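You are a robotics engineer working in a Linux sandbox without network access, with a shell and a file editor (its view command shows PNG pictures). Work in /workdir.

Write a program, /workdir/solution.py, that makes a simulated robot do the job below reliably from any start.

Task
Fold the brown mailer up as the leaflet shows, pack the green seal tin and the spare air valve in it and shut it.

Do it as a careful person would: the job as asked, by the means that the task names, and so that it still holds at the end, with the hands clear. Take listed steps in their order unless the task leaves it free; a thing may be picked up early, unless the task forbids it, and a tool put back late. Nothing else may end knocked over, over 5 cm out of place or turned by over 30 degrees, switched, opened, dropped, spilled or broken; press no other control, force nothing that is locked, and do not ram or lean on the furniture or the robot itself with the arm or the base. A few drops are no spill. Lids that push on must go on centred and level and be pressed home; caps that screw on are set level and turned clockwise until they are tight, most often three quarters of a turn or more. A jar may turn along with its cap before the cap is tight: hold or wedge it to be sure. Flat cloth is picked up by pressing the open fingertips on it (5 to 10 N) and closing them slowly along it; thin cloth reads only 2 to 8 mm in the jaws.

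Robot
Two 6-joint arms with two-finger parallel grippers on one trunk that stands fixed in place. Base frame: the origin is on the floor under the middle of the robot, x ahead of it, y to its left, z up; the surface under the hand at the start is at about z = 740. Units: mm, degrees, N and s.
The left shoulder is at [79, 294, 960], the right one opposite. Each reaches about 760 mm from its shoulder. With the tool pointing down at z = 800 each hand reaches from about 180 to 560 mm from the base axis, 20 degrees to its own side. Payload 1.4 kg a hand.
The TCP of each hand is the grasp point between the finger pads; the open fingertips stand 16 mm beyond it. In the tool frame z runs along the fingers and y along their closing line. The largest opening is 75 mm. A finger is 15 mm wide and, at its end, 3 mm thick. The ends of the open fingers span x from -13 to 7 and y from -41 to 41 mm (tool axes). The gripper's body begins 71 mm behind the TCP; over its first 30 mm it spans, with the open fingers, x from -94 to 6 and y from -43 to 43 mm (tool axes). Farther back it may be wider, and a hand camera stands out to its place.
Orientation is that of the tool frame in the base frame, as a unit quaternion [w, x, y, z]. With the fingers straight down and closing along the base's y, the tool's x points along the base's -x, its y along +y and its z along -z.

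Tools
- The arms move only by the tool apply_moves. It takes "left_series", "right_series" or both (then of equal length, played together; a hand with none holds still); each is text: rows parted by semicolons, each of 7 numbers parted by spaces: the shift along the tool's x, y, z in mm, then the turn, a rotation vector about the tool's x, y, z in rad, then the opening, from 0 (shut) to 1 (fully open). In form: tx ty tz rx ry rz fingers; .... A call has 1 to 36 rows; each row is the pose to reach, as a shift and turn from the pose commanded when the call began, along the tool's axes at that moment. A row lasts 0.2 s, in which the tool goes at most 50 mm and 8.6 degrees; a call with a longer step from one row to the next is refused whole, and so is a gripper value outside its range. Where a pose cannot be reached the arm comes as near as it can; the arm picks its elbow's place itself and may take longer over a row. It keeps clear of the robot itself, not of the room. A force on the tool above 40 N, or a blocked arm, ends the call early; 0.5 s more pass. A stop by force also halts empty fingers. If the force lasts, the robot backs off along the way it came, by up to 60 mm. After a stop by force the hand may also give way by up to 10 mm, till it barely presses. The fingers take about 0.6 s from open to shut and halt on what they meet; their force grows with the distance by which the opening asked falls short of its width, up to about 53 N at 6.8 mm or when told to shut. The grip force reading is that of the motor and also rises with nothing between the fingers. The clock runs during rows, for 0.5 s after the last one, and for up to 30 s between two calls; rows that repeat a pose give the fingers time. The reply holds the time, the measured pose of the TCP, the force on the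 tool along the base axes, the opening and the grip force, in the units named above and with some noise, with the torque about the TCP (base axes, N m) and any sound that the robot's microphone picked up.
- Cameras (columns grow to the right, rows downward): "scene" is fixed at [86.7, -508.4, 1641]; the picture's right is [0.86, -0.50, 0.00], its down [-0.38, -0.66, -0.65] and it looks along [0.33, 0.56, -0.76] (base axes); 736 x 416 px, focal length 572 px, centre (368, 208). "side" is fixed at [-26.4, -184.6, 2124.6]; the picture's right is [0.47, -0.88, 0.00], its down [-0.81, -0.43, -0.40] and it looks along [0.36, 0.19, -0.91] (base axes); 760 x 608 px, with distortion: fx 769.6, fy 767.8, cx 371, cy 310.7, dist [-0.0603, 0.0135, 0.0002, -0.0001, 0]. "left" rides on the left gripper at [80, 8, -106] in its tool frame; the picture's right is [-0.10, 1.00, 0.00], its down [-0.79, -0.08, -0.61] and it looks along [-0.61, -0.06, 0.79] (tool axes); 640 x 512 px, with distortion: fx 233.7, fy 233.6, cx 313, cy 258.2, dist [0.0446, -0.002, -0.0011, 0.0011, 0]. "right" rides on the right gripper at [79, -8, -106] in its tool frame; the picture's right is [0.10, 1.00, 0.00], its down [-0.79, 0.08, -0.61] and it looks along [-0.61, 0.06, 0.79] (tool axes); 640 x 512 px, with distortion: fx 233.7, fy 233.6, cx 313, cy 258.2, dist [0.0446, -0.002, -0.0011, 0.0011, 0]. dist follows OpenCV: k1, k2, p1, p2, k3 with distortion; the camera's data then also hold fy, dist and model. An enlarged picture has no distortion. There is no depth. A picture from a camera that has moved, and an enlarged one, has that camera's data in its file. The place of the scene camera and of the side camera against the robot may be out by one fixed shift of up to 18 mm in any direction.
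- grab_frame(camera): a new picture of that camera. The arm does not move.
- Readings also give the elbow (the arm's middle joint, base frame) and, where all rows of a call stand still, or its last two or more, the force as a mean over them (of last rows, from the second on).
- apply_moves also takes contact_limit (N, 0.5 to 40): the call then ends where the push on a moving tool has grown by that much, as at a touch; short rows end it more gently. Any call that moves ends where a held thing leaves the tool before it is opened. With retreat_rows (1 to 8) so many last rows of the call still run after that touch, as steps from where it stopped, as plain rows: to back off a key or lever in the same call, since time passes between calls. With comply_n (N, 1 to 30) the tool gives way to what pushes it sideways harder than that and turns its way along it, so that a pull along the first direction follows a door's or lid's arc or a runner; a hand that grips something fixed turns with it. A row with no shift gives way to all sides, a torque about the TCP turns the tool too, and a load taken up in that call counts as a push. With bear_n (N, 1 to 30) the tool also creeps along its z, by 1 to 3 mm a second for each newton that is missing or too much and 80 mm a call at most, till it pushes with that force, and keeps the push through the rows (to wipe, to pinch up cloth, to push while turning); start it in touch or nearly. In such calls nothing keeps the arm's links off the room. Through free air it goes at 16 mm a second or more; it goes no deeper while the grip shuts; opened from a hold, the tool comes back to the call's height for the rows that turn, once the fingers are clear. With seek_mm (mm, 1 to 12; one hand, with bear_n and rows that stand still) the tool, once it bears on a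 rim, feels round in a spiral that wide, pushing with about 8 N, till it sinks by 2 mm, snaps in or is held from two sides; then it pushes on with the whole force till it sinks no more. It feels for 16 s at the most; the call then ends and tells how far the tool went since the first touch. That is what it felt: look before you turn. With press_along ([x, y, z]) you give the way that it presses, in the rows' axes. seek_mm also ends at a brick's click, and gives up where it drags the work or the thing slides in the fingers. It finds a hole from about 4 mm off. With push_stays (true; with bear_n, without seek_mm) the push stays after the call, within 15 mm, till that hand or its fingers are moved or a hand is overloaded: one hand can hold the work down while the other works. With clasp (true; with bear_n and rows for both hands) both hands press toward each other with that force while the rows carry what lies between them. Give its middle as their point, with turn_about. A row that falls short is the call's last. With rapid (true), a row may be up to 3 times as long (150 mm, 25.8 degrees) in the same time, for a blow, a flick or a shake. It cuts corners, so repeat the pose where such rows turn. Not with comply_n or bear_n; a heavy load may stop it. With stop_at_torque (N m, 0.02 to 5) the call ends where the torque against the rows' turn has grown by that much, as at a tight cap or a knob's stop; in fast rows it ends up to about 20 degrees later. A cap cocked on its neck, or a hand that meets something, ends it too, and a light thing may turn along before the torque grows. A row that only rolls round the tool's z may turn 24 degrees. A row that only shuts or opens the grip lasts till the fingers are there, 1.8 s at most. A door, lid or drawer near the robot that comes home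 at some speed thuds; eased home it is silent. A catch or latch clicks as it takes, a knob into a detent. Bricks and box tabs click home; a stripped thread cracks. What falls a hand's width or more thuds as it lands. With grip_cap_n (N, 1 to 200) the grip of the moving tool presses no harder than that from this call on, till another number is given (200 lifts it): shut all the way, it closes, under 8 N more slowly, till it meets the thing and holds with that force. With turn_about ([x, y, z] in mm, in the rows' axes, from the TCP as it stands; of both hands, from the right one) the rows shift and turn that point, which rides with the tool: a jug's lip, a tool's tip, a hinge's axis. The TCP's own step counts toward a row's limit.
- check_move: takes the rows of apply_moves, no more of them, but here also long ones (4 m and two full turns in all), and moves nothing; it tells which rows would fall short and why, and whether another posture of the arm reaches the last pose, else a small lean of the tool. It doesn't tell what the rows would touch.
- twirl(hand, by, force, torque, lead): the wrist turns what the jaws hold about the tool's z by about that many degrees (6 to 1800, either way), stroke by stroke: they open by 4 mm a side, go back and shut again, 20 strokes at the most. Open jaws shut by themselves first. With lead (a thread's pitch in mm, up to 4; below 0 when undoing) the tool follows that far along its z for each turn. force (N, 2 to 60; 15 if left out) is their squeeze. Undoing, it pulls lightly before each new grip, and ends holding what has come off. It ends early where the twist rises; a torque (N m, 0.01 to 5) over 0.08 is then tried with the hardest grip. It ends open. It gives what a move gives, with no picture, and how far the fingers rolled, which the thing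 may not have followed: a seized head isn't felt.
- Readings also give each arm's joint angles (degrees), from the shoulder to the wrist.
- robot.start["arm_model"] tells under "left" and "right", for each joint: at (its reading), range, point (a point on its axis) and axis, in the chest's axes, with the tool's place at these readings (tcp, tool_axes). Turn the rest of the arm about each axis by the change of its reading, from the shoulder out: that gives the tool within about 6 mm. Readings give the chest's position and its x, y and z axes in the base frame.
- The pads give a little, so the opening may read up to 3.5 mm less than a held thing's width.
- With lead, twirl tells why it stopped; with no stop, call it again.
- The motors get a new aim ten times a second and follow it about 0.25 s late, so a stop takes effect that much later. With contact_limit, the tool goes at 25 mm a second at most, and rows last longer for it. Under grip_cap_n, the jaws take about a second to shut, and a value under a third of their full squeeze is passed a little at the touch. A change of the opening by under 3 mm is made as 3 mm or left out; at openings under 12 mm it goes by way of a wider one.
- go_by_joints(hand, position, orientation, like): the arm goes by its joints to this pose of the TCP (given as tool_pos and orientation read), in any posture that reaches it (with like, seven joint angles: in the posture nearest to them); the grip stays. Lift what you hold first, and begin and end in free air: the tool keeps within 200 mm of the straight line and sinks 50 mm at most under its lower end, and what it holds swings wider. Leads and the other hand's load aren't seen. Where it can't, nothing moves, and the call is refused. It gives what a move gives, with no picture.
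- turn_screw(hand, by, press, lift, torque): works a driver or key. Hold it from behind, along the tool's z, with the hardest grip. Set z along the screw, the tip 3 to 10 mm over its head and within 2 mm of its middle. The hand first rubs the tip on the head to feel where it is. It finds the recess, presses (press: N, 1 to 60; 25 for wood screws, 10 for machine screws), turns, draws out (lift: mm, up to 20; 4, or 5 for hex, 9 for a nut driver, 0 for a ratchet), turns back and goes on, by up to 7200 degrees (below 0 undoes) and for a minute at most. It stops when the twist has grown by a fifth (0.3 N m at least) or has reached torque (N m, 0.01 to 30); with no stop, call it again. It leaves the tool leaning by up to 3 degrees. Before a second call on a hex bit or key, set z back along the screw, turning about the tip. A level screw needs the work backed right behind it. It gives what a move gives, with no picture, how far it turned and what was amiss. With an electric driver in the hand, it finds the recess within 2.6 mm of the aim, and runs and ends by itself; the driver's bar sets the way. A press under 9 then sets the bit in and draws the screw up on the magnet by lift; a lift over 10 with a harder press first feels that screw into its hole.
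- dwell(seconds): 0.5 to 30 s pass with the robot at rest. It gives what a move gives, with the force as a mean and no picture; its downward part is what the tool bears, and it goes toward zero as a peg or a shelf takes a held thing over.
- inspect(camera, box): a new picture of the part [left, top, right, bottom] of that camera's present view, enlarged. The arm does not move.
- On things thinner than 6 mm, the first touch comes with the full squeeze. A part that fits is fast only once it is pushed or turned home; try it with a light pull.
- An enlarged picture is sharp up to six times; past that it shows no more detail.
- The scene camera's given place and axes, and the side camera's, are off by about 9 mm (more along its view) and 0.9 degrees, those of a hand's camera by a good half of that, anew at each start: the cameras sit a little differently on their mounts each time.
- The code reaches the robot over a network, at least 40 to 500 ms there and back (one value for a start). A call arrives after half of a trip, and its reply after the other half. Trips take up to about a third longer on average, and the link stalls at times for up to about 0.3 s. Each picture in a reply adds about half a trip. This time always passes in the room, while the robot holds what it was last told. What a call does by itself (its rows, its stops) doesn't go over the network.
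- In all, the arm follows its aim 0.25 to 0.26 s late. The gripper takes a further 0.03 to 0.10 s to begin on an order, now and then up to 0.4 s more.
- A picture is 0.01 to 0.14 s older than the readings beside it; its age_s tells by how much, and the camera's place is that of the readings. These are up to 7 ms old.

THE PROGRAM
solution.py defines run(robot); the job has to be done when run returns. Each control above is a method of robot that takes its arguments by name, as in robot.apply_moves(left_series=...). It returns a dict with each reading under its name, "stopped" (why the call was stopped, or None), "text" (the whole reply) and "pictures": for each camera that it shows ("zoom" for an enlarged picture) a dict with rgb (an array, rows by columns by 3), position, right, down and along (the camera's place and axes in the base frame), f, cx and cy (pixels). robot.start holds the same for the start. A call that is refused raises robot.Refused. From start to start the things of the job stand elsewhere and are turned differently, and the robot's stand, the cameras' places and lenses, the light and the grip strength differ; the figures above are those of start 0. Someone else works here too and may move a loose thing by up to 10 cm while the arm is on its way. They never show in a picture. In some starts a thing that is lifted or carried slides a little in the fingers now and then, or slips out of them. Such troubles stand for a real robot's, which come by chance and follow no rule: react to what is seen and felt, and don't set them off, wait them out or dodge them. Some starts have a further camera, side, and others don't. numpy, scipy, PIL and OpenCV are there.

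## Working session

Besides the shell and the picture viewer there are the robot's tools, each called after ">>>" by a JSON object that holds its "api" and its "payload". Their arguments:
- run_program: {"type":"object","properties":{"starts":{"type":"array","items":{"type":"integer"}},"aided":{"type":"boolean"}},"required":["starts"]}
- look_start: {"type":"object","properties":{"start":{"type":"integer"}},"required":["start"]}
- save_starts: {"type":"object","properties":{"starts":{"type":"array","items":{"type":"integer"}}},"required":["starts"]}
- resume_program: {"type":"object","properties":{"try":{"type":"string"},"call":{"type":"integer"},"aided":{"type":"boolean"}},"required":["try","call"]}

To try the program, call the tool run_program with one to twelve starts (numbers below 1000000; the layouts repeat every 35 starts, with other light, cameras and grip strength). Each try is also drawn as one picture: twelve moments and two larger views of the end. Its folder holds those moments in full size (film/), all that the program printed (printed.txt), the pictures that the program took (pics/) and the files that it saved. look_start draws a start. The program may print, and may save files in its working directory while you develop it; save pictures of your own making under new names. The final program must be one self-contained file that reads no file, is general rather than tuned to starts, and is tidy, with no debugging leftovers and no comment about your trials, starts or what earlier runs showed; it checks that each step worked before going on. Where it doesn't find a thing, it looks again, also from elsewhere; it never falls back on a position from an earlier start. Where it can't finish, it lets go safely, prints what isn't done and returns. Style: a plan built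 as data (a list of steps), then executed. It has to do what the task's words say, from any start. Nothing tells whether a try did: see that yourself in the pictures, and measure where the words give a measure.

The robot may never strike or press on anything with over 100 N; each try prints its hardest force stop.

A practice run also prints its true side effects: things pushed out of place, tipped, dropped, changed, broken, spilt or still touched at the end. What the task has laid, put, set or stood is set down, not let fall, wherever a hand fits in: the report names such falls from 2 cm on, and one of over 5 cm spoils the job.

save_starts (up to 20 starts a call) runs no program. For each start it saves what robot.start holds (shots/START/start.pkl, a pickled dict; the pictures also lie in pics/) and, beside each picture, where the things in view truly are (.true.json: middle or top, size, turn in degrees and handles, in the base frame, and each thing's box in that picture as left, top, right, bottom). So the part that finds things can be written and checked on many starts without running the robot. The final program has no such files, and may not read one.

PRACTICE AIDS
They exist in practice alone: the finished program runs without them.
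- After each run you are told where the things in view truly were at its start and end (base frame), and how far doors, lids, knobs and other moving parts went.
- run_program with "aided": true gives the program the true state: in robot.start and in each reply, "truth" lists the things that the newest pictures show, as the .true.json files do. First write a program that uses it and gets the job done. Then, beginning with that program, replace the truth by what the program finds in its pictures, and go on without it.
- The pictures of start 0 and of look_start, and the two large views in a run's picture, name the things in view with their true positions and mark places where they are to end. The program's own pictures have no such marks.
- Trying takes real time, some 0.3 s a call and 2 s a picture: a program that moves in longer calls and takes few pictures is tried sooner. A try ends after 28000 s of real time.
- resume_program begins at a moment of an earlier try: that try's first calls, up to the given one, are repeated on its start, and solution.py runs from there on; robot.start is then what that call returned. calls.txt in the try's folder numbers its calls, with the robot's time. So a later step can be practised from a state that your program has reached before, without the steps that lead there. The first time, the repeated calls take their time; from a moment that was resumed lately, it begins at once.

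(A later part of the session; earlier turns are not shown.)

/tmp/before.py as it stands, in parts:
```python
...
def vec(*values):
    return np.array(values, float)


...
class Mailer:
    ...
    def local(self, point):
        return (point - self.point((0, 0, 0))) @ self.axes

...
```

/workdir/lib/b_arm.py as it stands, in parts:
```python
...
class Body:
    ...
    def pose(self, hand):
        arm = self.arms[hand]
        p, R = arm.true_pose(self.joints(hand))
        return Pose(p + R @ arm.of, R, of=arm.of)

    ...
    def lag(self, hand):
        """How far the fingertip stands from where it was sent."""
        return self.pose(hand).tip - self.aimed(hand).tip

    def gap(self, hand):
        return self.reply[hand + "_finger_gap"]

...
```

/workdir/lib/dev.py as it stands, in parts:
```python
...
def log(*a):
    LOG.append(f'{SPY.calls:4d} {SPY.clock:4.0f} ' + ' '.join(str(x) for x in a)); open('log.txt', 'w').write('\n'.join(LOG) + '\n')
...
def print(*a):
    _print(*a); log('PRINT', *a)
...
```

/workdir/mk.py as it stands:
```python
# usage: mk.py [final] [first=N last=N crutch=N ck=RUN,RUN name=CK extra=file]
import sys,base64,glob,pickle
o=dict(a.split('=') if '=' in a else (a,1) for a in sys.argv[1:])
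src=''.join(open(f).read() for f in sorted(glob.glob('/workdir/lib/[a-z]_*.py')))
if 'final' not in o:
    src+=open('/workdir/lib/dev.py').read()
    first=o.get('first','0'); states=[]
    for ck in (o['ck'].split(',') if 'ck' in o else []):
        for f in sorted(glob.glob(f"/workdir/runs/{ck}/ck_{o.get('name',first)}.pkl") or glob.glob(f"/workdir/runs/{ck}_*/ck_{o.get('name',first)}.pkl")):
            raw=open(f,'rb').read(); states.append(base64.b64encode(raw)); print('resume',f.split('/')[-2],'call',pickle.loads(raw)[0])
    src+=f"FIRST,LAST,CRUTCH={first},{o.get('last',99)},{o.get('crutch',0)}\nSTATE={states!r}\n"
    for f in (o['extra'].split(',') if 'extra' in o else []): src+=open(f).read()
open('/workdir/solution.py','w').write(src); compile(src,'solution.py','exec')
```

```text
truly, at the start (base frame, mm): brown mailer middle [457.0, -48.0, 741.0], turned -74.0 degrees; green seal tin middle [434.0, 250.0, 748.0], turned 112.0 degrees; brown mailer inside top [461.0, -47.0, 743.0], turned -74.0 degrees; spare air valve middle [337.0, -290.0, 749.0], turned -144.0 degrees; brown mailer right front ear middle [409.0, -178.0, 741.0], turned to -0.0 degrees (shut 90.0, open 0.0); brown mailer front wall middle [378.0, -70.0, 741.0], turned to 0.0 degrees (shut 90.0, open 0.0); brown mailer left front ear middle [349.0, 38.0, 741.0], turned to -0.0 degrees (shut 90.0, open 0.0); brown mailer right outer wall middle [490.0, -168.0, 741.0], turned to -0.0 degrees (shut 90.0, open 0.0); brown mailer right wall top middle [499.0, -200.0, 741.0], turned to -0.0 degrees (shut 90.0, open 0.0); brown mailer right inner wall middle [508.0, -232.0, 741.0], turned to -0.0 degrees (shut 90.0, open 0.0); brown mailer left wall top middle [414.0, 104.0, 741.0], turned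 to -0.0 degrees (shut 90.0, open 0.0); brown mailer left inner wall middle [405.0, 135.0, 741.0], turned to -0.0 degrees (shut 90.0, open 0.0); brown mailer left outer wall middle [423.0, 71.0, 741.0], turned to -0.0 degrees (shut 90.0, open 0.0); brown mailer right back ear middle [565.0, -135.0, 741.0], turned to 0.0 degrees (shut 90.0, open 0.0); brown mailer back wall middle [536.0, -26.0, 741.0], turned to -0.0 degrees (shut 90.0, open 0.0); brown mailer left back ear middle [504.0, 82.0, 741.0], turned to 0.0 degrees (shut 90.0, open 0.0)
truly, at the end (base frame, mm): brown mailer middle [436.0, -23.0, 741.0], turned -110.0 degrees; green seal tin middle [444.0, 2.0, 751.0], turned 91.0 degrees; brown mailer inside top [440.0, -25.0, 743.0], turned -110.0 degrees; spare air valve middle [416.0, -54.0, 752.0], turned 158.0 degrees; brown mailer right wall top middle [404.0, -108.0, 803.0], turned to 82.8 degrees (shut 90.0, open 0.0); brown mailer right outer wall middle [403.0, -111.0, 772.0], turned to 89.6 degrees (shut 90.0, open 0.0); brown mailer right inner wall middle [406.0, -104.0, 774.0], turned to 96.5 degrees (shut 90.0, open 0.0); brown mailer right lid wing middle [409.0, -99.0, 778.0], turned to 94.1 degrees (shut 90.0, open 0.0); brown mailer right back ear middle [431.0, -118.0, 770.0], turned to 89.5 degrees (shut 90.0, open 0.0); brown mailer left front ear middle [440.0, 71.0, 771.0], turned to 89.4 degrees (shut 90.0, open 0.0); brown mailer left wall top middle [467.0, 61.0, 803.0], turned to 82.8 degrees (shut 90.0, open 0.0); brown mailer left outer wall middle [469.0, 64.0, 772.0], turned to 89.6 degrees (shut 90.0, open 0.0); brown mailer left inner wall middle [466.0, 58.0, 774.0], turned to 96.5 degrees (shut 90.0, open 0.0); brown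 mailer left lid wing middle [465.0, 51.0, 778.0], turned to 94.6 degrees (shut 90.0, open 0.0); brown mailer front wall middle [387.0, -5.0, 772.0], turned to 89.2 degrees (shut 90.0, open 0.0); brown mailer tuck flap middle [390.0, -6.0, 771.0], turned to 88.1 degrees (shut 90.0, open 0.0)
truly, parts that move: brown mailer right front ear turns from 90 (shut) to 0 (open) degrees: -0 at the start, -21.1 to 164.7 on the way, 89.4 at the end; brown mailer front wall turns from 90 (shut) to 0 (open) degrees: 0 at the start, -1.6 to 145.7 on the way, 89.2 at the end; brown mailer left front ear turns from 90 (shut) to 0 (open) degrees: -0 at the start, -21.1 to 165.5 on the way, 89.4 at the end; brown mailer right outer wall turns from 90 (shut) to 0 (open) degrees: -0 at the start, -1.8 to 90.4 on the way, 89.6 at the end; brown mailer right wall top turns from 90 (shut) to 0 (open) degrees: -0 at the start, -0.1 to 98.4 on the way, 82.8 at the end; brown mailer right inner wall turns from 90 (shut) to 0 (open) degrees: -0 at the start, -0.1 to 111.2 on the way, 96.5 at the end; brown mailer left wall top turns from 90 (shut) to 0 (open) degrees: -0 at the start, -0 to 99.6 on the way, 82.8 at the end; brown mailer left inner wall turns from 90 (shut) to 0 (open) degrees: -0 at the start, -0 to 110.3 on the way, 96.5 at the end
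The mailer is folded, packed and shut.

start 84: the program ran to its end; ended at 902 s after 542 calls; force stops 0; side effects: none; picture: runs/154_start84/film.png
truly, at the start (base frame, mm): brown mailer middle [387.0, -119.0, 741.0], turned -116.0 degrees; green seal tin middle [337.0, 240.0, 748.0], turned -3.0 degrees; brown mailer inside top [391.0, -121.0, 743.0], turned -116.0 degrees; spare air valve middle [399.0, -327.0, 749.0], turned -96.0 degrees; brown mailer left front ear middle [364.0, 18.0, 741.0], turned to -0.0 degrees (shut 90.0, open 0.0); brown mailer left wall top middle [457.0, 23.0, 741.0], turned to -0.0 degrees (shut 90.0, open 0.0); brown mailer left outer wall middle [442.0, -8.0, 741.0], turned to -0.0 degrees (shut 90.0, open 0.0); brown mailer left inner wall middle [471.0, 52.0, 741.0], turned to -0.0 degrees (shut 90.0, open 0.0); brown mailer front wall middle [314.0, -83.0, 741.0], turned to 0.0 degrees (shut 90.0, open 0.0); brown mailer right outer wall middle [332.0, -230.0, 741.0], turned to -0.0 degrees (shut 90.0, open 0.0); brown mailer right wall top middle [317.0, -260.0, 741.0], turned to -0.0 degrees (shut 90.0, open 0.0); brown mailer right inner wall middle [303.0, -290.0, 741.0], turned to -0.0 degrees (shut 90.0, open 0.0); brown mailer right front ear middle [265.0, -184.0, 741.0], turned to -0.0 degrees (shut 90.0, open 0.0); brown mailer right back ear middle [409.0, -255.0, 741.0], turned to 0.0 degrees (shut 90.0, open 0.0); brown mailer left back ear middle [509.0, -53.0, 741.0], turned to 0.0 degrees (shut 90.0, open 0.0); brown mailer back wall middle [461.0, -155.0, 741.0], turned to -0.0 degrees (shut 90.0, open 0.0)
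truly, at the end (base frame, mm): brown mailer middle [438.0, 6.0, 741.0], turned -106.0 degrees; green seal tin middle [425.0, 42.0, 751.0], turned -24.0 degrees; brown mailer inside top [442.0, 5.0, 743.0], turned -106.0 degrees; spare air valve middle [417.0, -17.0, 752.0], turned 164.0 degrees; brown mailer tuck flap middle [439.0, 5.0, 918.0], turned to 11.0 degrees (shut 90.0, open 0.0); brown mailer right lid wing middle [428.0, -78.0, 841.0], turned to 86.3 degrees (shut 90.0, open 0.0); brown mailer lid middle [470.0, -3.0, 849.0], turned to 21.7 degrees (shut 90.0, open 0.0); brown mailer right wall top middle [413.0, -81.0, 803.0], turned to 81.8 degrees (shut 90.0, open 0.0); brown mailer left lid wing middle [472.0, 79.0, 841.0], turned to 94.6 degrees (shut 90.0, open 0.0); brown mailer right inner wall middle [414.0, -78.0, 774.0], turned to 97.4 degrees (shut 90.0, open 0.0); brown mailer right back ear middle [442.0, -89.0, 771.0], turned to 89.4 degrees (shut 90.0, open 0.0); brown mailer right outer wall middle [413.0, -84.0, 772.0], turned to 89.6 degrees (shut 90.0, open 0.0); brown mailer back wall middle [488.0, -8.0, 772.0], turned to 89.5 degrees (shut 90.0, open 0.0); brown mailer right front ear middle [385.0, -73.0, 771.0], turned to 89.4 degrees (shut 90.0, open 0.0); brown mailer left wall top middle [462.0, 93.0, 803.0], turned to 82.6 degrees (shut 90.0, open 0.0); brown mailer front wall middle [388.0, 20.0, 772.0], turned to 89.4 degrees (shut 90.0, open 0.0)
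truly, parts that move: brown mailer left front ear turns from 90 (shut) to 0 (open) degrees: -0 at the start, -23.8 to 164.5 on the way, 89.5 at the end; brown mailer left wall top turns from 90 (shut) to 0 (open) degrees: -0 at the start, -0 to 99.2 on the way, 82.6 at the end; brown mailer left outer wall turns from 90 (shut) to 0 (open) degrees: -0 at the start, -1.4 to 90.4 on the way, 89.6 at the end; brown mailer left inner wall turns from 90 (shut) to 0 (open) degrees: -0 at the start, -0 to 109.9 on the way, 96.7 at the end; brown mailer front wall turns from 90 (shut) to 0 (open) degrees: 0 at the start, -2.2 to 146.7 on the way, 89.4 at the end; brown mailer right outer wall turns from 90 (shut) to 0 (open) degrees: -0 at the start, -1.8 to 90.4 on the way, 89.6 at the end; brown mailer right wall top turns from 90 (shut) to 0 (open) degrees: -0 at the start, -0.1 to 98.4 on the way, 81.8 at the end; brown mailer right inner wall turns from 90 (shut) to 0 (open) degrees: -0 at the start, -0.1 to 110 on the way, 97.4 at the end
fold the tuck flap: the flap springs back too far
fold the tuck flap: the front wall is not in the jaws
fold the tuck flap: the flap is not in the jaws
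Not done: fold the tuck flap; tuck the flap in; press the lid home

start 87: the program ran to its end; ended at 950 s after 534 calls; force stops 0; side effects: none; picture: runs/154_start87/film.png
truly, at the start (base frame, mm): brown mailer middle [478.0, 33.0, 741.0], turned -171.0 degrees; green seal tin middle [373.0, 213.0, 748.0], turned -3.0 degrees; brown mailer inside top [479.0, 29.0, 743.0], turned -171.0 degrees; spare air valve middle [382.0, -257.0, 749.0], turned 108.0 degrees; brown mailer right inner wall middle [290.0, 3.0, 741.0], turned to -0.0 degrees (shut 90.0, open 0.0); brown mailer right wall top middle [322.0, 8.0, 741.0], turned to -0.0 degrees (shut 90.0, open 0.0); brown mailer right back ear middle [379.0, -64.0, 741.0], turned to 0.0 degrees (shut 90.0, open 0.0); brown mailer right outer wall middle [356.0, 14.0, 741.0], turned to -0.0 degrees (shut 90.0, open 0.0); brown mailer right lid wing middle [400.0, -144.0, 741.0], turned to 0.0 degrees (shut 90.0, open 0.0); brown mailer right front ear middle [355.0, 95.0, 741.0], turned to -0.0 degrees (shut 90.0, open 0.0); brown mailer back wall middle [491.0, -49.0, 741.0], turned to -0.0 degrees (shut 90.0, open 0.0); brown mailer lid middle [503.0, -128.0, 741.0], turned to -0.0 degrees (shut 90.0, open 0.0); brown mailer front wall middle [466.0, 113.0, 741.0], turned to 0.0 degrees (shut 90.0, open 0.0); brown mailer tuck flap middle [515.0, -204.0, 741.0], turned to -0.0 degrees (shut 90.0, open 0.0); brown mailer left back ear middle [602.0, -30.0, 741.0], turned to 0.0 degrees (shut 90.0, open 0.0); brown mailer left lid wing middle [606.0, -112.0, 741.0], turned to 0.0 degrees (shut 90.0, open 0.0)
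truly, at the end (base frame, mm): brown mailer middle [437.0, -14.0, 741.0], turned -113.0 degrees; green seal tin middle [446.0, 6.0, 751.0], turned -28.0 degrees; brown mailer inside top [441.0, -15.0, 743.0], turned -113.0 degrees; spare air valve middle [425.0, -42.0, 752.0], turned 155.0 degrees; brown mailer right wall top middle [402.0, -97.0, 803.0], turned to 82.7 degrees (shut 90.0, open 0.0); brown mailer right outer wall middle [400.0, -100.0, 772.0], turned to 89.6 degrees (shut 90.0, open 0.0); brown mailer right front ear middle [375.0, -85.0, 771.0], turned to 89.4 degrees (shut 90.0, open 0.0); brown mailer right inner wall middle [403.0, -93.0, 774.0], turned to 96.6 degrees (shut 90.0, open 0.0); brown mailer right lid wing middle [407.0, -88.0, 778.0], turned to 94.8 degrees (shut 90.0, open 0.0); brown mailer right back ear middle [428.0, -108.0, 770.0], turned to 89.5 degrees (shut 90.0, open 0.0); brown mailer left front ear middle [445.0, 81.0, 771.0], turned to 89.5 degrees (shut 90.0, open 0.0); brown mailer left wall top middle [472.0, 69.0, 803.0], turned to 81.0 degrees (shut 90.0, open 0.0); brown mailer left outer wall middle [474.0, 72.0, 772.0], turned to 89.6 degrees (shut 90.0, open 0.0); brown mailer left inner wall middle [471.0, 66.0, 774.0], turned to 98.3 degrees (shut 90.0, open 0.0); brown mailer left lid wing middle [470.0, 59.0, 778.0], turned to 95.3 degrees (shut 90.0, open 0.0); brown mailer front wall middle [389.0, 7.0, 772.0], turned to 89.2 degrees (shut 90.0, open 0.0)
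truly, parts that move: brown mailer right inner wall turns from 90 (shut) to 0 (open) degrees: -0 at the start, -0.1 to 111.6 on the way, 96.6 at the end; brown mailer right wall top turns from 90 (shut) to 0 (open) degrees: -0 at the start, -0.2 to 98.5 on the way, 82.7 at the end; brown mailer right back ear turns from 90 (shut) to 0 (open) degrees: 0 at the start, -0.1 to 153.4 on the way, 89.5 at the end; brown mailer right outer wall turns from 90 (shut) to 0 (open) degrees: -0 at the start, -2 to 90.4 on the way, 89.6 at the end; brown mailer right lid wing turns from 90 (shut) to 0 (open) degrees: 0 at the start, 0 to 161.9 on the way, 94.8 at the end; brown mailer right front ear turns from 90 (shut) to 0 (open) degrees: -0 at the start, -22.3 to 164.5 on the way, 89.4 at the end; brown mailer back wall turns from 90 (shut) to 0 (open) degrees: -0 at the start, -0 to 136.9 on the way, 91.2 at the end; brown mailer lid turns from 90 (shut) to 0 (open) degrees: -0 at the start, -1.2 to 91.4 on the way, 91.4 at the end
The mailer is folded, packed and shut.

start 123: the program ran to its end; ended at 582 s after 346 calls; force stops 1, the hardest at 40 N; side effects: none; picture: runs/154_start123/film.png
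truly, at the start (base frame, mm): brown mailer middle [490.0, -124.0, 741.0], turned 119.0 degrees; green seal tin middle [311.0, 140.0, 748.0], turned -163.0 degrees; brown mailer inside top [486.0, -126.0, 743.0], turned 119.0 degrees; spare air valve middle [452.0, -477.0, 749.0], turned -10.0 degrees; brown mailer right back ear middle [365.0, -64.0, 741.0], turned to 0.0 degrees (shut 90.0, open 0.0); brown mailer right lid wing middle [297.0, -111.0, 741.0], turned to 0.0 degrees (shut 90.0, open 0.0); brown mailer right inner wall middle [398.0, 43.0, 741.0], turned to -0.0 degrees (shut 90.0, open 0.0); brown mailer right wall top middle [414.0, 14.0, 741.0], turned to -0.0 degrees (shut 90.0, open 0.0); brown mailer lid middle [347.0, -202.0, 741.0], turned to -0.0 degrees (shut 90.0, open 0.0); brown mailer tuck flap middle [280.0, -239.0, 741.0], turned to -0.0 degrees (shut 90.0, open 0.0); brown mailer right outer wall middle [430.0, -16.0, 741.0], turned to -0.0 degrees (shut 90.0, open 0.0); brown mailer left lid wing middle [397.0, -294.0, 741.0], turned to 0.0 degrees (shut 90.0, open 0.0); brown mailer back wall middle [418.0, -164.0, 741.0], turned to -0.0 degrees (shut 90.0, open 0.0); brown mailer left back ear middle [473.0, -262.0, 741.0], turned to 0.0 degrees (shut 90.0, open 0.0); brown mailer right front ear middle [506.0, 13.0, 741.0], turned to -0.0 degrees (shut 90.0, open 0.0); brown mailer left outer wall middle [549.0, -233.0, 741.0], turned to -0.0 degrees (shut 90.0, open 0.0)
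truly, at the end (base frame, mm): brown mailer middle [414.0, -232.0, 741.0], turned -87.0 degrees; green seal tin middle [385.0, 287.0, 748.0], turned -133.0 degrees; brown mailer inside top [418.0, -232.0, 743.0], turned -87.0 degrees; spare air valve middle [388.0, -525.0, 749.0], turned 0.0 degrees; brown mailer left wall top middle [410.0, -142.0, 803.0], turned to 81.2 degrees (shut 90.0, open 0.0); brown mailer left front ear middle [381.0, -143.0, 771.0], turned to 89.4 degrees (shut 90.0, open 0.0); brown mailer right wall top middle [419.0, -322.0, 803.0], turned to 87.3 degrees (shut 90.0, open 0.0); brown mailer left inner wall middle [410.0, -146.0, 774.0], turned to 98.0 degrees (shut 90.0, open 0.0); brown mailer left outer wall middle [410.0, -138.0, 772.0], turned to 89.6 degrees (shut 90.0, open 0.0); brown mailer right front ear middle [389.0, -323.0, 771.0], turned to 89.4 degrees (shut 90.0, open 0.0); brown mailer right inner wall middle [419.0, -318.0, 773.0], turned to 92.0 degrees (shut 90.0, open 0.0); brown mailer right outer wall middle [419.0, -325.0, 772.0], turned to 89.5 degrees (shut 90.0, open 0.0); brown mailer left back ear middle [439.0, -140.0, 771.0], turned to 89.5 degrees (shut 90.0, open 0.0); brown mailer left lid wing middle [462.0, -125.0, 852.0], turned to 1.2 degrees (shut 90.0, open 0.0); brown mailer right lid wing middle [473.0, -333.0, 852.0], turned to 0.1 degrees (shut 90.0, open 0.0); brown mailer front wall middle [363.0, -234.0, 772.0], turned to 89.1 degrees (shut 90.0, open 0.0)
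truly, parts that move: brown mailer right back ear turns from 90 (shut) to 0 (open) degrees: 0 at the start, -0.1 to 149.1 on the way, 89.4 at the end; brown mailer right lid wing turns from 90 (shut) to 0 (open) degrees: 0 at the start, 0 to 0.1 on the way, 0.1 at the end; brown mailer right inner wall turns from 90 (shut) to 0 (open) degrees: -0 at the start, -0 to 110.9 on the way, 92 at the end; brown mailer right wall top turns from 90 (shut) to 0 (open) degrees: -0 at the start, -0.1 to 98.3 on the way, 87.3 at the end; brown mailer lid turns from 90 (shut) to 0 (open) degrees: -0 at the start, -1.1 to 1.4 on the way, -1 at the end; brown mailer tuck flap turns from 90 (shut) to 0 (open) degrees: -0 at the start, -0 to 0.1 on the way, 0.1 at the end; brown mailer right outer wall turns from 90 (shut) to 0 (open) degrees: -0 at the start, -1.7 to 90.4 on the way, 89.5 at the end; brown mailer left lid wing turns from 90 (shut) to 0 (open) degrees: 0 at the start, 0 to 1.8 on the way, 1.2 at the end
lock the left side: stopped in row 2 (left hand): the force on the tool passed its limit at 40 N (the readings are from after the stop); the commanded pose is now the measured one
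Not done: lock the left side; pack the valve; pack the tin; fold the right wing; fold the left wing; fold the tuck flap; tuck the flap in; press the lid home
```

```bash
cd /workdir; cat > x/e.py <<'EOF'
T=('raise_side','fold_flap','stroke_side'); TH=HANDS; TNM=('lid','flap','right outer'); CAM='scene'; SPLIT=False
def tr(tag):
    b, m = JOB.body, JOB.mailer
    F = lambda h: (vec(*b.reply[h + '_wrist_force']) @ m.axes).round().astype(int)
    log(tag, *[f"{h[0]}{m.local(b.pose(h).tip).round().astype(int)} lag{(b.lag(h) @ m.axes).round().astype(int)} F{F(h)} g{b.gap(h):.0f}" for h in TH])
EOF
python3 mk.py last=18 extra=x/t.py,x/e.py; grep -n "def raise_side" -A14 lib/h_job.py | head -3; sed -n '/    def move(/,/    def settle/p' lib/b_arm.py
```

```text
659:    def raise_side(self, hand):
660-        """Lifts the box to get a fingertip under the side flap, and pushes the flap upright."""
661-        m, other = self.mailer, OTHER[hand]
    def move(self, paths, step=25, swing=False, hold=0, **options):
        """Leads the fingertips along straight lines or, with swing, by the joints but no lower than those lines."""
        paths = {hand: path if isinstance(path, list) else [path] for hand, path in paths.items()}
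        for hand in paths:
            if swing and self.arms[hand].adrift and not self.arms[hand].push.any():
                with suppress(self.robot.Refused):
                    self.jump(hand, self.pose(hand))
        rows = {hand: row + row[-1:] * hold for hand, row in self.rows(paths, step, swing).items()}
        sent = {}
        for hand, row in rows.items():
            arm, sent[hand] = self.arms[hand], []
            before, lead = arm.aim, arm.lead
            for q, opening, push, arm.of in row:
                lead = np.clip(lead + 3 * (q - before), -FRICTION_LAG, FRICTION_LAG)
                sent[hand].append((arm.forward(q + lead + arm.trim + arm.strain(q, push, arm.of)), opening, q, lead, push))
                before = q
        self.play(sent, options)

    def play(self, sent, options):
        while any(sent.values()):
            count = min(36, *map(len, sent.values()))
            for hand, row in sent.items():
                R0 = self.arms[hand].command[1]
                count = min([count] + [i for i in range(1, count) if np.trace(R0.T @ row[i][0][1]) < -0.6])
            series = {}
            for hand, row in sent.items():
                p0, R0 = self.arms[hand].command
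                lines, last = [], (p0, R0)
                for (p, R), opening, *_ in row[:count]:
                    shift, turned = p - last[0], rotvec(last[1].T @ R)
                    part = min(1, 49 / (np.linalg.norm(shift) + 1e-9), 0.148 / (np.linalg.norm(turned) + 1e-9))
                    last = last[0] + part * shift, last[1] @ turn(part * turned)
                    numbers = *(R0.T @ (last[0] - p0)), *rotvec(R0.T @ last[1]), np.clip(opening, 0, 1)
                    lines.append(" ".join(f"{v:.5f}" for v in numbers))
                series[hand + "_series"] = "; ".join(lines)
                arm = self.arms[hand]
                arm.command, (_, arm.opening, arm.aim, arm.lead, arm.push) = last, row[count - 1]
            self.take(self.robot.apply_moves(**series, **options))
            for hand in sent:
                self.arms[hand].adrift |= hand + " hand out of reach" in self.reply["text"]
            stopped = self.reply["stopped"]
            if stopped:
                idle = {hand: [(arm.command, arm.opening, arm.aim, arm.lead, arm.push)]
                        for hand, arm in self.arms.items() if hand not in sent}
                for hand in HANDS:
                    self.resync(hand)
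                self.play(idle, {})
                require("held thing" in stopped, stopped)
                count = max(1, min(count, int(stopped.split("row ")[1].split()[0])))
            sent = {hand: row[count:] for hand, row in sent.items()}

    def take(self, reply):
        self.reply = reply
        self.clicks += any("heard" in line and "click" in line for line in reply["text"].splitlines())

    def wait(self, seconds):
        self.take(self.robot.dwell(seconds=seconds))

    def settle(self, *hands):
```

>>> {"api": "run_program", "payload": {"starts": [79,84,123], "aided": true}}

```text
start 79: the program ran to its end; ended at 892 s after 500 calls; force stops 0; side effects: none; picture: runs/155_start79/film.png
truly, at the start (base frame, mm): brown mailer middle [471.0, 15.0, 741.0], turned -128.0 degrees; green seal tin middle [407.0, 452.0, 748.0], turned 66.0 degrees; brown mailer inside top [474.0, 13.0, 743.0], turned -128.0 degrees; spare air valve middle [476.0, -233.0, 749.0], turned -9.0 degrees; brown mailer right front ear middle [338.0, -24.0, 741.0], turned to -0.0 degrees (shut 90.0, open 0.0); brown mailer right wall top middle [374.0, -110.0, 741.0], turned to -0.0 degrees (shut 90.0, open 0.0); brown mailer right outer wall middle [395.0, -83.0, 741.0], turned to -0.0 degrees (shut 90.0, open 0.0); brown mailer right inner wall middle [354.0, -136.0, 741.0], turned to -0.0 degrees (shut 90.0, open 0.0); brown mailer left front ear middle [476.0, 153.0, 741.0], turned to -0.0 degrees (shut 90.0, open 0.0); brown mailer right back ear middle [466.0, -123.0, 741.0], turned to 0.0 degrees (shut 90.0, open 0.0); brown mailer front wall middle [406.0, 65.0, 741.0], turned to 0.0 degrees (shut 90.0, open 0.0); brown mailer back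 wall middle [536.0, -35.0, 741.0], turned to -0.0 degrees (shut 90.0, open 0.0); brown mailer left outer wall middle [547.0, 113.0, 741.0], turned to -0.0 degrees (shut 90.0, open 0.0); brown mailer left wall top middle [567.0, 140.0, 741.0], turned to -0.0 degrees (shut 90.0, open 0.0); brown mailer right lid wing middle [535.0, -167.0, 741.0], turned to 0.0 degrees (shut 90.0, open 0.0); brown mailer left inner wall middle [588.0, 166.0, 741.0], turned to -0.0 degrees (shut 90.0, open 0.0)
truly, at the end (base frame, mm): brown mailer middle [444.0, -25.0, 741.0], turned -110.0 degrees; green seal tin middle [454.0, 0.0, 751.0], turned 46.0 degrees; brown mailer inside top [448.0, -26.0, 743.0], turned -110.0 degrees; spare air valve middle [434.0, -57.0, 752.0], turned -20.0 degrees; brown mailer right lid wing middle [442.0, -110.0, 852.0], turned to 94.4 degrees (shut 90.0, open 0.0); brown mailer right wall top middle [412.0, -109.0, 802.0], turned to 93.0 degrees (shut 90.0, open 0.0); brown mailer right front ear middle [385.0, -99.0, 771.0], turned to 89.6 degrees (shut 90.0, open 0.0); brown mailer right outer wall middle [411.0, -113.0, 772.0], turned to 89.6 degrees (shut 90.0, open 0.0); brown mailer right inner wall middle [414.0, -106.0, 772.0], turned to 86.3 degrees (shut 90.0, open 0.0); brown mailer right back ear middle [439.0, -119.0, 770.0], turned to 89.5 degrees (shut 90.0, open 0.0); brown mailer left front ear middle [448.0, 70.0, 771.0], turned to 89.6 degrees (shut 90.0, open 0.0); brown mailer left wall top middle [475.0, 60.0, 803.0], turned to 81.0 degrees (shut 90.0, open 0.0); brown mailer left lid wing middle [498.0, 40.0, 852.0], turned to 95.2 degrees (shut 90.0, open 0.0); brown mailer left outer wall middle [476.0, 63.0, 772.0],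 turned to 89.6 degrees (shut 90.0, open 0.0); brown mailer left inner wall middle [474.0, 56.0, 774.0], turned to 98.2 degrees (shut 90.0, open 0.0); brown mailer tuck flap middle [471.0, -35.0, 921.0], turned to 45.2 degrees (shut 90.0, open 0.0)
truly, parts that move: brown mailer right front ear turns from 90 (shut) to 0 (open) degrees: -0 at the start, -20.1 to 165.1 on the way, 89.6 at the end; brown mailer right wall top turns from 90 (shut) to 0 (open) degrees: -0 at the start, -0.1 to 98.3 on the way, 93 at the end; brown mailer right outer wall turns from 90 (shut) to 0 (open) degrees: -0 at the start, -1.8 to 90.4 on the way, 89.6 at the end; brown mailer right inner wall turns from 90 (shut) to 0 (open) degrees: -0 at the start, -0.1 to 110.6 on the way, 86.3 at the end; brown mailer left front ear turns from 90 (shut) to 0 (open) degrees: -0 at the start, -20.1 to 165.3 on the way, 89.6 at the end; brown mailer right back ear turns from 90 (shut) to 0 (open) degrees: 0 at the start, -0.1 to 152.9 on the way, 89.5 at the end; brown mailer front wall turns from 90 (shut) to 0 (open) degrees: 0 at the start, -2.8 to 145.3 on the way, 89.4 at the end; brown mailer back wall turns from 90 (shut) to 0 (open) degrees: -0 at the start, -0 to 136.9 on the way, 90.2 at the end
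pack the valve: the valve is not in the jaws
DONE 890s

start 84: the program ran to its end; ended at 820 s after 479 calls; force stops 0; side effects: none; picture: runs/155_start84/film.png
truly, at the start (base frame, mm): brown mailer middle [387.0, -119.0, 741.0], turned -116.0 degrees; green seal tin middle [337.0, 240.0, 748.0], turned -3.0 degrees; brown mailer inside top [391.0, -121.0, 743.0], turned -116.0 degrees; spare air valve middle [399.0, -327.0, 749.0], turned -96.0 degrees; brown mailer left front ear middle [364.0, 18.0, 741.0], turned to -0.0 degrees (shut 90.0, open 0.0); brown mailer left wall top middle [457.0, 23.0, 741.0], turned to -0.0 degrees (shut 90.0, open 0.0); brown mailer left outer wall middle [442.0, -8.0, 741.0], turned to -0.0 degrees (shut 90.0, open 0.0); brown mailer left inner wall middle [471.0, 52.0, 741.0], turned to -0.0 degrees (shut 90.0, open 0.0); brown mailer front wall middle [314.0, -83.0, 741.0], turned to 0.0 degrees (shut 90.0, open 0.0); brown mailer right outer wall middle [332.0, -230.0, 741.0], turned to -0.0 degrees (shut 90.0, open 0.0); brown mailer right wall top middle [317.0, -260.0, 741.0], turned to -0.0 degrees (shut 90.0, open 0.0); brown mailer right inner wall middle [303.0, -290.0, 741.0], turned to -0.0 degrees (shut 90.0, open 0.0); brown mailer right front ear middle [265.0, -184.0, 741.0], turned to -0.0 degrees (shut 90.0, open 0.0); brown mailer right back ear middle [409.0, -255.0, 741.0], turned to 0.0 degrees (shut 90.0, open 0.0); brown mailer left back ear middle [509.0, -53.0, 741.0], turned to 0.0 degrees (shut 90.0, open 0.0); brown mailer back wall middle [461.0, -155.0, 741.0], turned to -0.0 degrees (shut 90.0, open 0.0)
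truly, at the end (base frame, mm): brown mailer middle [442.0, 4.0, 741.0], turned -106.0 degrees; green seal tin middle [444.0, 31.0, 751.0], turned -24.0 degrees; brown mailer inside top [446.0, 3.0, 743.0], turned -106.0 degrees; spare air valve middle [431.0, -30.0, 752.0], turned -15.0 degrees; brown mailer right lid wing middle [446.0, -81.0, 852.0], turned to 92.6 degrees (shut 90.0, open 0.0); brown mailer right wall top middle [417.0, -82.0, 803.0], turned to 81.5 degrees (shut 90.0, open 0.0); brown mailer right front ear middle [389.0, -74.0, 771.0], turned to 89.5 degrees (shut 90.0, open 0.0); brown mailer right outer wall middle [416.0, -86.0, 772.0], turned to 89.6 degrees (shut 90.0, open 0.0); brown mailer right inner wall middle [418.0, -79.0, 774.0], turned to 97.7 degrees (shut 90.0, open 0.0); brown mailer right back ear middle [445.0, -90.0, 771.0], turned to 89.5 degrees (shut 90.0, open 0.0); brown mailer left front ear middle [438.0, 99.0, 771.0], turned to 89.5 degrees (shut 90.0, open 0.0); brown mailer left wall top middle [466.0, 91.0, 803.0], turned to 81.4 degrees (shut 90.0, open 0.0); brown mailer left lid wing middle [491.0, 75.0, 852.0], turned to 92.0 degrees (shut 90.0, open 0.0); brown mailer left outer wall middle [467.0, 94.0, 772.0], turned to 89.6 degrees (shut 90.0, open 0.0); brown mailer left inner wall middle [465.0, 88.0, 774.0], turned to 97.9 degrees (shut 90.0, open 0.0); brown mailer tuck flap middle [470.0, -4.0, 921.0], turned to 43.7 degrees (shut 90.0, open 0.0)
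truly, parts that move: brown mailer left front ear turns from 90 (shut) to 0 (open) degrees: -0 at the start, -22.8 to 165.2 on the way, 89.5 at the end; brown mailer left wall top turns from 90 (shut) to 0 (open) degrees: -0 at the start, -0 to 99.1 on the way, 81.4 at the end; brown mailer left outer wall turns from 90 (shut) to 0 (open) degrees: -0 at the start, -1.4 to 90.4 on the way, 89.6 at the end; brown mailer left inner wall turns from 90 (shut) to 0 (open) degrees: -0 at the start, -0 to 110.8 on the way, 97.9 at the end; brown mailer front wall turns from 90 (shut) to 0 (open) degrees: 0 at the start, -0.2 to 146.4 on the way, 89.4 at the end; brown mailer right outer wall turns from 90 (shut) to 0 (open) degrees: -0 at the start, -1.7 to 90.4 on the way, 89.6 at the end; brown mailer right wall top turns from 90 (shut) to 0 (open) degrees: -0 at the start, -0.1 to 98.7 on the way, 81.5 at the end; brown mailer right inner wall turns from 90 (shut) to 0 (open) degrees: -0 at the start, -0.1 to 111 on the way, 97.7 at the end
DONE 819s

start 123: the program ran to its end; ended at 829 s after 511 calls; force stops 0; side effects: none; picture: runs/155_start123/film.png
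truly, at the start (base frame, mm): brown mailer middle [490.0, -124.0, 741.0], turned 119.0 degrees; green seal tin middle [311.0, 140.0, 748.0], turned -163.0 degrees; brown mailer inside top [486.0, -126.0, 743.0], turned 119.0 degrees; spare air valve middle [452.0, -477.0, 749.0], turned -10.0 degrees; brown mailer right back ear middle [365.0, -64.0, 741.0], turned to 0.0 degrees (shut 90.0, open 0.0); brown mailer right lid wing middle [297.0, -111.0, 741.0], turned to 0.0 degrees (shut 90.0, open 0.0); brown mailer right inner wall middle [398.0, 43.0, 741.0], turned to -0.0 degrees (shut 90.0, open 0.0); brown mailer right wall top middle [414.0, 14.0, 741.0], turned to -0.0 degrees (shut 90.0, open 0.0); brown mailer lid middle [347.0, -202.0, 741.0], turned to -0.0 degrees (shut 90.0, open 0.0); brown mailer tuck flap middle [280.0, -239.0, 741.0], turned to -0.0 degrees (shut 90.0, open 0.0); brown mailer right outer wall middle [430.0, -16.0, 741.0], turned to -0.0 degrees (shut 90.0, open 0.0); brown mailer left lid wing middle [397.0, -294.0, 741.0], turned to 0.0 degrees (shut 90.0, open 0.0); brown mailer back wall middle [418.0, -164.0, 741.0], turned to -0.0 degrees (shut 90.0, open 0.0); brown mailer left back ear middle [473.0, -262.0, 741.0], turned to 0.0 degrees (shut 90.0, open 0.0); brown mailer right front ear middle [506.0, 13.0, 741.0], turned to -0.0 degrees (shut 90.0, open 0.0); brown mailer left outer wall middle [549.0, -233.0, 741.0], turned to -0.0 degrees (shut 90.0, open 0.0)
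truly, at the end (base frame, mm): brown mailer middle [441.0, -15.0, 741.0], turned -110.0 degrees; green seal tin middle [451.0, 8.0, 751.0], turned -154.0 degrees; brown mailer inside top [444.0, -17.0, 743.0], turned -110.0 degrees; spare air valve middle [425.0, -47.0, 752.0], turned -19.0 degrees; brown mailer right lid wing middle [440.0, -100.0, 852.0], turned to 94.8 degrees (shut 90.0, open 0.0); brown mailer right wall top middle [410.0, -100.0, 803.0], turned to 86.8 degrees (shut 90.0, open 0.0); brown mailer right front ear middle [383.0, -91.0, 771.0], turned to 89.5 degrees (shut 90.0, open 0.0); brown mailer right outer wall middle [409.0, -104.0, 772.0], turned to 89.5 degrees (shut 90.0, open 0.0); brown mailer right inner wall middle [412.0, -97.0, 773.0], turned to 92.5 degrees (shut 90.0, open 0.0); brown mailer right back ear middle [438.0, -110.0, 771.0], turned to 89.4 degrees (shut 90.0, open 0.0); brown mailer left front ear middle [443.0, 79.0, 771.0], turned to 89.4 degrees (shut 90.0, open 0.0); brown mailer left wall top middle [471.0, 70.0, 803.0], turned to 82.9 degrees (shut 90.0, open 0.0); brown mailer left lid wing middle [494.0, 51.0, 852.0], turned to 95.1 degrees (shut 90.0, open 0.0); brown mailer left outer wall middle [472.0, 73.0, 772.0], turned to 89.6 degrees (shut 90.0, open 0.0); brown mailer left inner wall middle [469.0, 66.0, 774.0], turned to 96.3 degrees (shut 90.0, open 0.0); brown mailer tuck flap middle [469.0, -25.0, 921.0], turned to 43.5 degrees (shut 90.0, open 0.0)
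truly, parts that move: brown mailer right back ear turns from 90 (shut) to 0 (open) degrees: 0 at the start, -0.1 to 157.6 on the way, 89.4 at the end; brown mailer right lid wing turns from 90 (shut) to 0 (open) degrees: 0 at the start, 0 to 161.7 on the way, 94.8 at the end; brown mailer right inner wall turns from 90 (shut) to 0 (open) degrees: -0 at the start, -0.1 to 110 on the way, 92.5 at the end; brown mailer right wall top turns from 90 (shut) to 0 (open) degrees: -0 at the start, -0.1 to 98.2 on the way, 86.8 at the end; brown mailer lid turns from 90 (shut) to 0 (open) degrees: -0 at the start, -1.1 to 4.6 on the way, 1.4 at the end; brown mailer tuck flap turns from 90 (shut) to 0 (open) degrees: -0 at the start, -1 to 79.1 on the way, 43.5 at the end; brown mailer right outer wall turns from 90 (shut) to 0 (open) degrees: -0 at the start, -1.5 to 90.4 on the way, 89.5 at the end; brown mailer left lid wing turns from 90 (shut) to 0 (open) degrees: 0 at the start, 0 to 162.3 on the way, 95.1 at the end
DONE 828s
```

```bash
cd /workdir; ls runs/154_start79 runs/154_start79/pics | head -12; ls runs/154_start79/pics | tail -4; sed -n '286,298p' runs/154_start79/calls.txt | cut -c1-200; echo; sed -n '/== 9 /,/== 10/p' runs/155_start79/log.txt | cut -c1-150
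```

```text
runs/154_start79:
calls.txt
film
film.png
pics
printed.txt
solution.py

runs/154_start79/pics:
000_left.json
000_left.png
000_right.json
335_left.json
335_left.png
336_right.json
336_right.png
286 522.5 s apply_moves
287 523.5 s apply_moves
288 525.4 s apply_moves
289 527.2 s apply_moves
290 528.8 s apply_moves
291 532.1 s apply_moves
292 535.5 s apply_moves
293 535.8 s grab_frame
294 536.2 s grab_frame
295 540.0 s apply_moves
296 541.3 s apply_moves
297 542.9 s apply_moves
298 544.4 s apply_moves

 244  460 == 9 roll the right side in
 245  464 1688 l[-91   9  67] lag[-1  0  0] F[ 0  1 -6] g2 r[251 -14  69] lag[ 1  2 -1] F[-4 -4  3] g0
 246  466 1689 l[-91   9  67] lag[-1  0  0] F[ 0  0 -5] g2 r[238 -20  11] lag[-2 -4 -1] F[ 1 -2  4] g0
 251  472 1691 l[-91   9  68] lag[-1  0  0] F[ 0  1 -4] g2 r[201 -19  11] lag[ 1 -3 -1] F[ 3  5 -4] g0
 252  474 1692 l[-93   8  34] lag[-4 -1 -2] F[ 1 -2  3] g2 r[200 -17  17] lag[ 1 -1 -1] F[ 0  1 -4] g0
 253  475 1693 l[-93   8  24] lag[-4 -2 -2] F[-2 -4 11] g2 r[197 -17  25] lag[ 0 -1  0] F[ 1  1 -5] g0
 254  479 1694 l[-93   8  24] lag[-4 -2 -1] F[-2 -3  9] g2 r[114 -16  80] lag[0 0 1] F[ 1  4 -3] g40
 257  481  loc roll_side:1702 [415   1 -89] err [-2  2  0] RFE=97 front=86  mis 0.05 
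 260  487 == 10 lock the right side
```

```bash
cd /workdir; python3 - <<'EOF'
import glob,re
from PIL import Image
def row(run,n,names=None):
    fs=sorted(glob.glob(f'runs/{run}/pics/*.png'))
    return fs
for r in ('154_start79','154_start84','154_start123'):
    print(r,[f.split('/')[-1][:-4] for f in row(r,0)[-16:]])
EOF
grep -c grab runs/154_start79/calls.txt; awk '{printf "%s:%s:%s ", $1,$2,substr($4,1,2)}' runs/154_start79/calls.txt | tr ' ' '\n' | sed -n '268,305p' | tr '\n' ' '; echo; tail -22 runs/154_start123/calls.txt | awk '{printf "%s:%s:%s ", $1,$2,substr($4,1,2)}'; echo; sed -n '/== 12 /,/== 13/p' runs/155_start123/log.txt | cut -c1-150;  sed -n '/== 17 /,$p' runs/155_start84/log.txt | cut -c1-160
```

```text
154_start79 ['257_left', '258_right', '262_left', '263_right', '268_left', '269_right', '279_left', '280_right', '293_left', '294_right', '307_left', '308_right', '321_left', '322_right', '335_left', '336_right']
154_start84 ['533_left', '534_right', '543_left', '544_right', '545_left', '546_right', '560_left', '561_right', '563_left', '564_right', '573_left', '574_right', '578_left', '579_right', '584_left', '585_right']
154_start123 ['275_left', '276_right', '290_left', '291_right', '304_left', '305_right', '319_left', '320_right', '333_left', '334_right', '352_left', '353_right', '356_left', '357_right', '369_left', '370_right']
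82
268:494.1:gr 269:497.6:ap 270:499.6:ap 271:501.1:ap 272:502.1:ap 273:503.1:ap 274:504.1:ap 275:505.8:ap 276:506.8:ap 277:508.6:ap 278:510.2:ap 279:513.1:ap 280:513.4:gr 281:513.9:gr 282:517.6:ap 283:518.8:ap 284:520.5:ap 285:521.5:ap 286:522.5:ap 287:523.5:ap 288:525.4:ap 289:527.2:ap 290:528.8:ap 291:532.1:ap 292:535.5:ap 293:535.8:gr 294:536.2:gr 295:540.0:ap 296:541.3:ap 297:542.9:ap 298:544.4:ap 299:546.4:ap 300:547.4:ap 301:549.0:ap 302:551.1:ap 303:552.3:ap 304:553.9:ap 305:555.8:ap 
325:552.3:ap 326:552.5:gr 327:552.7:gr 328:554.4:ap 329:556.0:ap 330:557.2:ap 331:558.5:ap 332:560.4:ap 333:561.5:ap 334:563.3:ap 335:564.4:ap 336:566.3:ap 337:568.5:ap 338:570.2:ap 339:571.1:ap 340:572.0:ap 341:573.0:ap 342:575.3:ap 343:577.1:ap 344:578.0:ap 345:580.3:ap 346:582.2:ap 
 343  568 == 12 lock the left side
 344  569 1748 l[-84 -10  34] lag[6 2 3] F[-10  -5   3] g21 r[ 90 -18  32] lag[-3 -3 -3] F[-1 -6 20] g9
 345  571 1749 l[-85  -9  40] lag[5 3 5] F[-4 -2  2] g17 r[ 90 -18  33] lag[-3 -3 -3] F[ 1 -5 18] g9
 346  572 1748 l[-86  -9  32] lag[4 3 1] F[3 2 5] g20 r[ 90 -18  32] lag[-3 -2 -3] F[ 0 -4 17] g9
 347  574 1749 l[-89  -9  37] lag[1 3 2] F[ 4  3 -3] g8 r[ 90 -17  32] lag[-3 -2 -3] F[-1 -4 15] g9
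 348  576 1757 l[-91  -9  28] lag[-1  3  0] F[-6 -6 20] g9 r[ 90 -17  32] lag[-3 -2 -3] F[ 0 -4 14] g9
 349  578    HEAR stroke_side:1757 heard: click
 349  578 1757 l[-91  -8  26] lag[-1  4  0] F[-4 -4 20] g9 r[ 90 -17  32] lag[-3 -1 -3] F[ 0 -3 14] g9
 350  580 1758 l[-92  -6  22] lag[-1  3 -3] F[9 4 0] g30 r[ 90 -17  32] lag[-3 -1 -3] F[ 0 -4 15] g9
 356  589  loc carry:1173 [406   2 -86] err [1 0 1] front=89  mis 0.07 
 358  593 == 13 pack the valve
 440  770 == 17 fold the tuck flap
 442  770  loc bring:1178 [418  17 -84] err [ 8 -3 -1]   mis 0.02 BAD
 444  770  loc hold_front:1200 [418  17 -84] err [ 7 -3 -1]   mis 0.02 BAD
 454  783  loc hold_front:1210 [416  17 -84] err [ 4 -3  0] front=89 tilt 3 mis 0.03 
 458  788  loc carry:1173 [ 437    2 -106] err [ 2 -3  0] front=89 tilt 3 mis 0.02 
 464  794  loc bring:1184 [ 437    2 -106] err [ 7 -3  0] front=89 flap=1(+3)  mis 0.02 BAD
 465  798 1826 l[-141 -151  151] lag[-1  3  1] F[ 1 -2  1] g75 r[ 67  52 227] lag[-3  4  0] F[ 4 -5 -2] g36
 466  799 1827 l[-141 -151  151] lag[-1  3  1] F[ 2 -2  1] g75 r[ 30  53 186] lag[0 2 0] F[ 6 -6 -1] g36
 471  804 1829 l[-141 -151  151] lag[-1  3  1] F[ 1 -1  1] g75 r[ 29  52 188] lag[-1  2  2] F[ 3 -3  0] g2
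 472  808 1831 l[-141 -151  151] lag[-1  3  1] F[ 2 -1  0] g75 r[ 32  25 164] lag[ 2 -3 -2] F[-2  0  9] g2
 474  814 1833 l[-141 -151  151] lag[-1  3  1] F[0 0 0] g75 r[ 29  32 179] lag[-1 -1  1] F[-1  0  0] g2
 475  815 1834 l[-141 -151  151] lag[-1  3  1] F[ 1 -1  0] g75 r[ 29  32 179] lag[-1 -1  1] F[ 1  0 -3] g24
 476  817 1835 l[-141 -151  151] lag[-1  3  1] F[ 0 -1  0] g75 r[ 61  -8 215] lag[-1  2  1] F[-5  3  0] g24
 477  819 1837 l[-141 -151  151] lag[-1  3  1] F[ 0 -1  0] g75 r[194 -29 150] lag[2 2 0] F[-3  4  1] g75
 479  819  loc fold_flap:1838 [ 442    4 -106] err [ 5 -5  0] flap=44(+0)  mis 0.03 
 479  819 PRINT DONE 819s
```

```bash
cd /workdir; python3 - <<'EOF'
from PIL import Image, ImageDraw
rows=[('154_start79',['307_left','308_right','321_left','322_right']),('154_start84',['545_left','546_right','560_left','561_right']),('154_start84',['563_left','564_right','584_left','585_right'])]
W,H=360,288
im=Image.new('RGB',(W*4,H*len(rows)))
for j,(r,ns) in enumerate(rows):
    for i,n in enumerate(ns):
        t=Image.open(f'runs/{r}/pics/{n}.png').convert('RGB').resize((W,H)); ImageDraw.Draw(t).text((4,4),r[4:]+' '+n,fill='yellow'); im.paste(t,(i*W,j*H))
im.save('v/s.png')
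EOF
tail -60 runs/154_start84/calls.txt | awk '{printf "%s:%s:%s ", $1,$2,substr($4,1,2)}'
```

```text
483:827.7:gr 484:828.2:gr 485:829.6:ap 486:830.9:ap 487:832.9:ap 488:833.8:ap 489:835.1:ap 490:837.0:ap 491:838.4:ap 492:838.6:gr 493:839.0:gr 494:839.7:gr 495:840.0:gr 496:842.6:ap 497:844.4:ap 498:845.3:ap 499:846.2:ap 500:847.2:ap 501:848.6:ap 502:849.5:ap 503:850.8:ap 504:852.8:ap 505:853.7:ap 506:855.3:ap 507:857.2:ap 508:859.0:ap 509:859.2:gr 510:859.6:gr 511:863.3:ap 512:863.5:gr 513:863.9:gr 514:866.5:ap 515:868.2:ap 516:869.2:ap 517:870.1:ap 518:871.1:ap 519:872.0:ap 520:873.4:ap 521:874.5:ap 522:874.8:gr 523:875.1:gr 524:878.3:ap 525:879.8:ap 526:880.1:gr 527:880.5:gr 528:881.8:ap 529:883.1:ap 530:884.8:ap 531:886.6:ap 532:886.8:gr 533:887.1:gr 534:889.7:ap 535:891.2:ap 536:893.1:ap 537:894.1:ap 538:895.4:ap 539:897.3:ap 540:898.2:ap 541:899.8:ap 542:901.7:ap 
```

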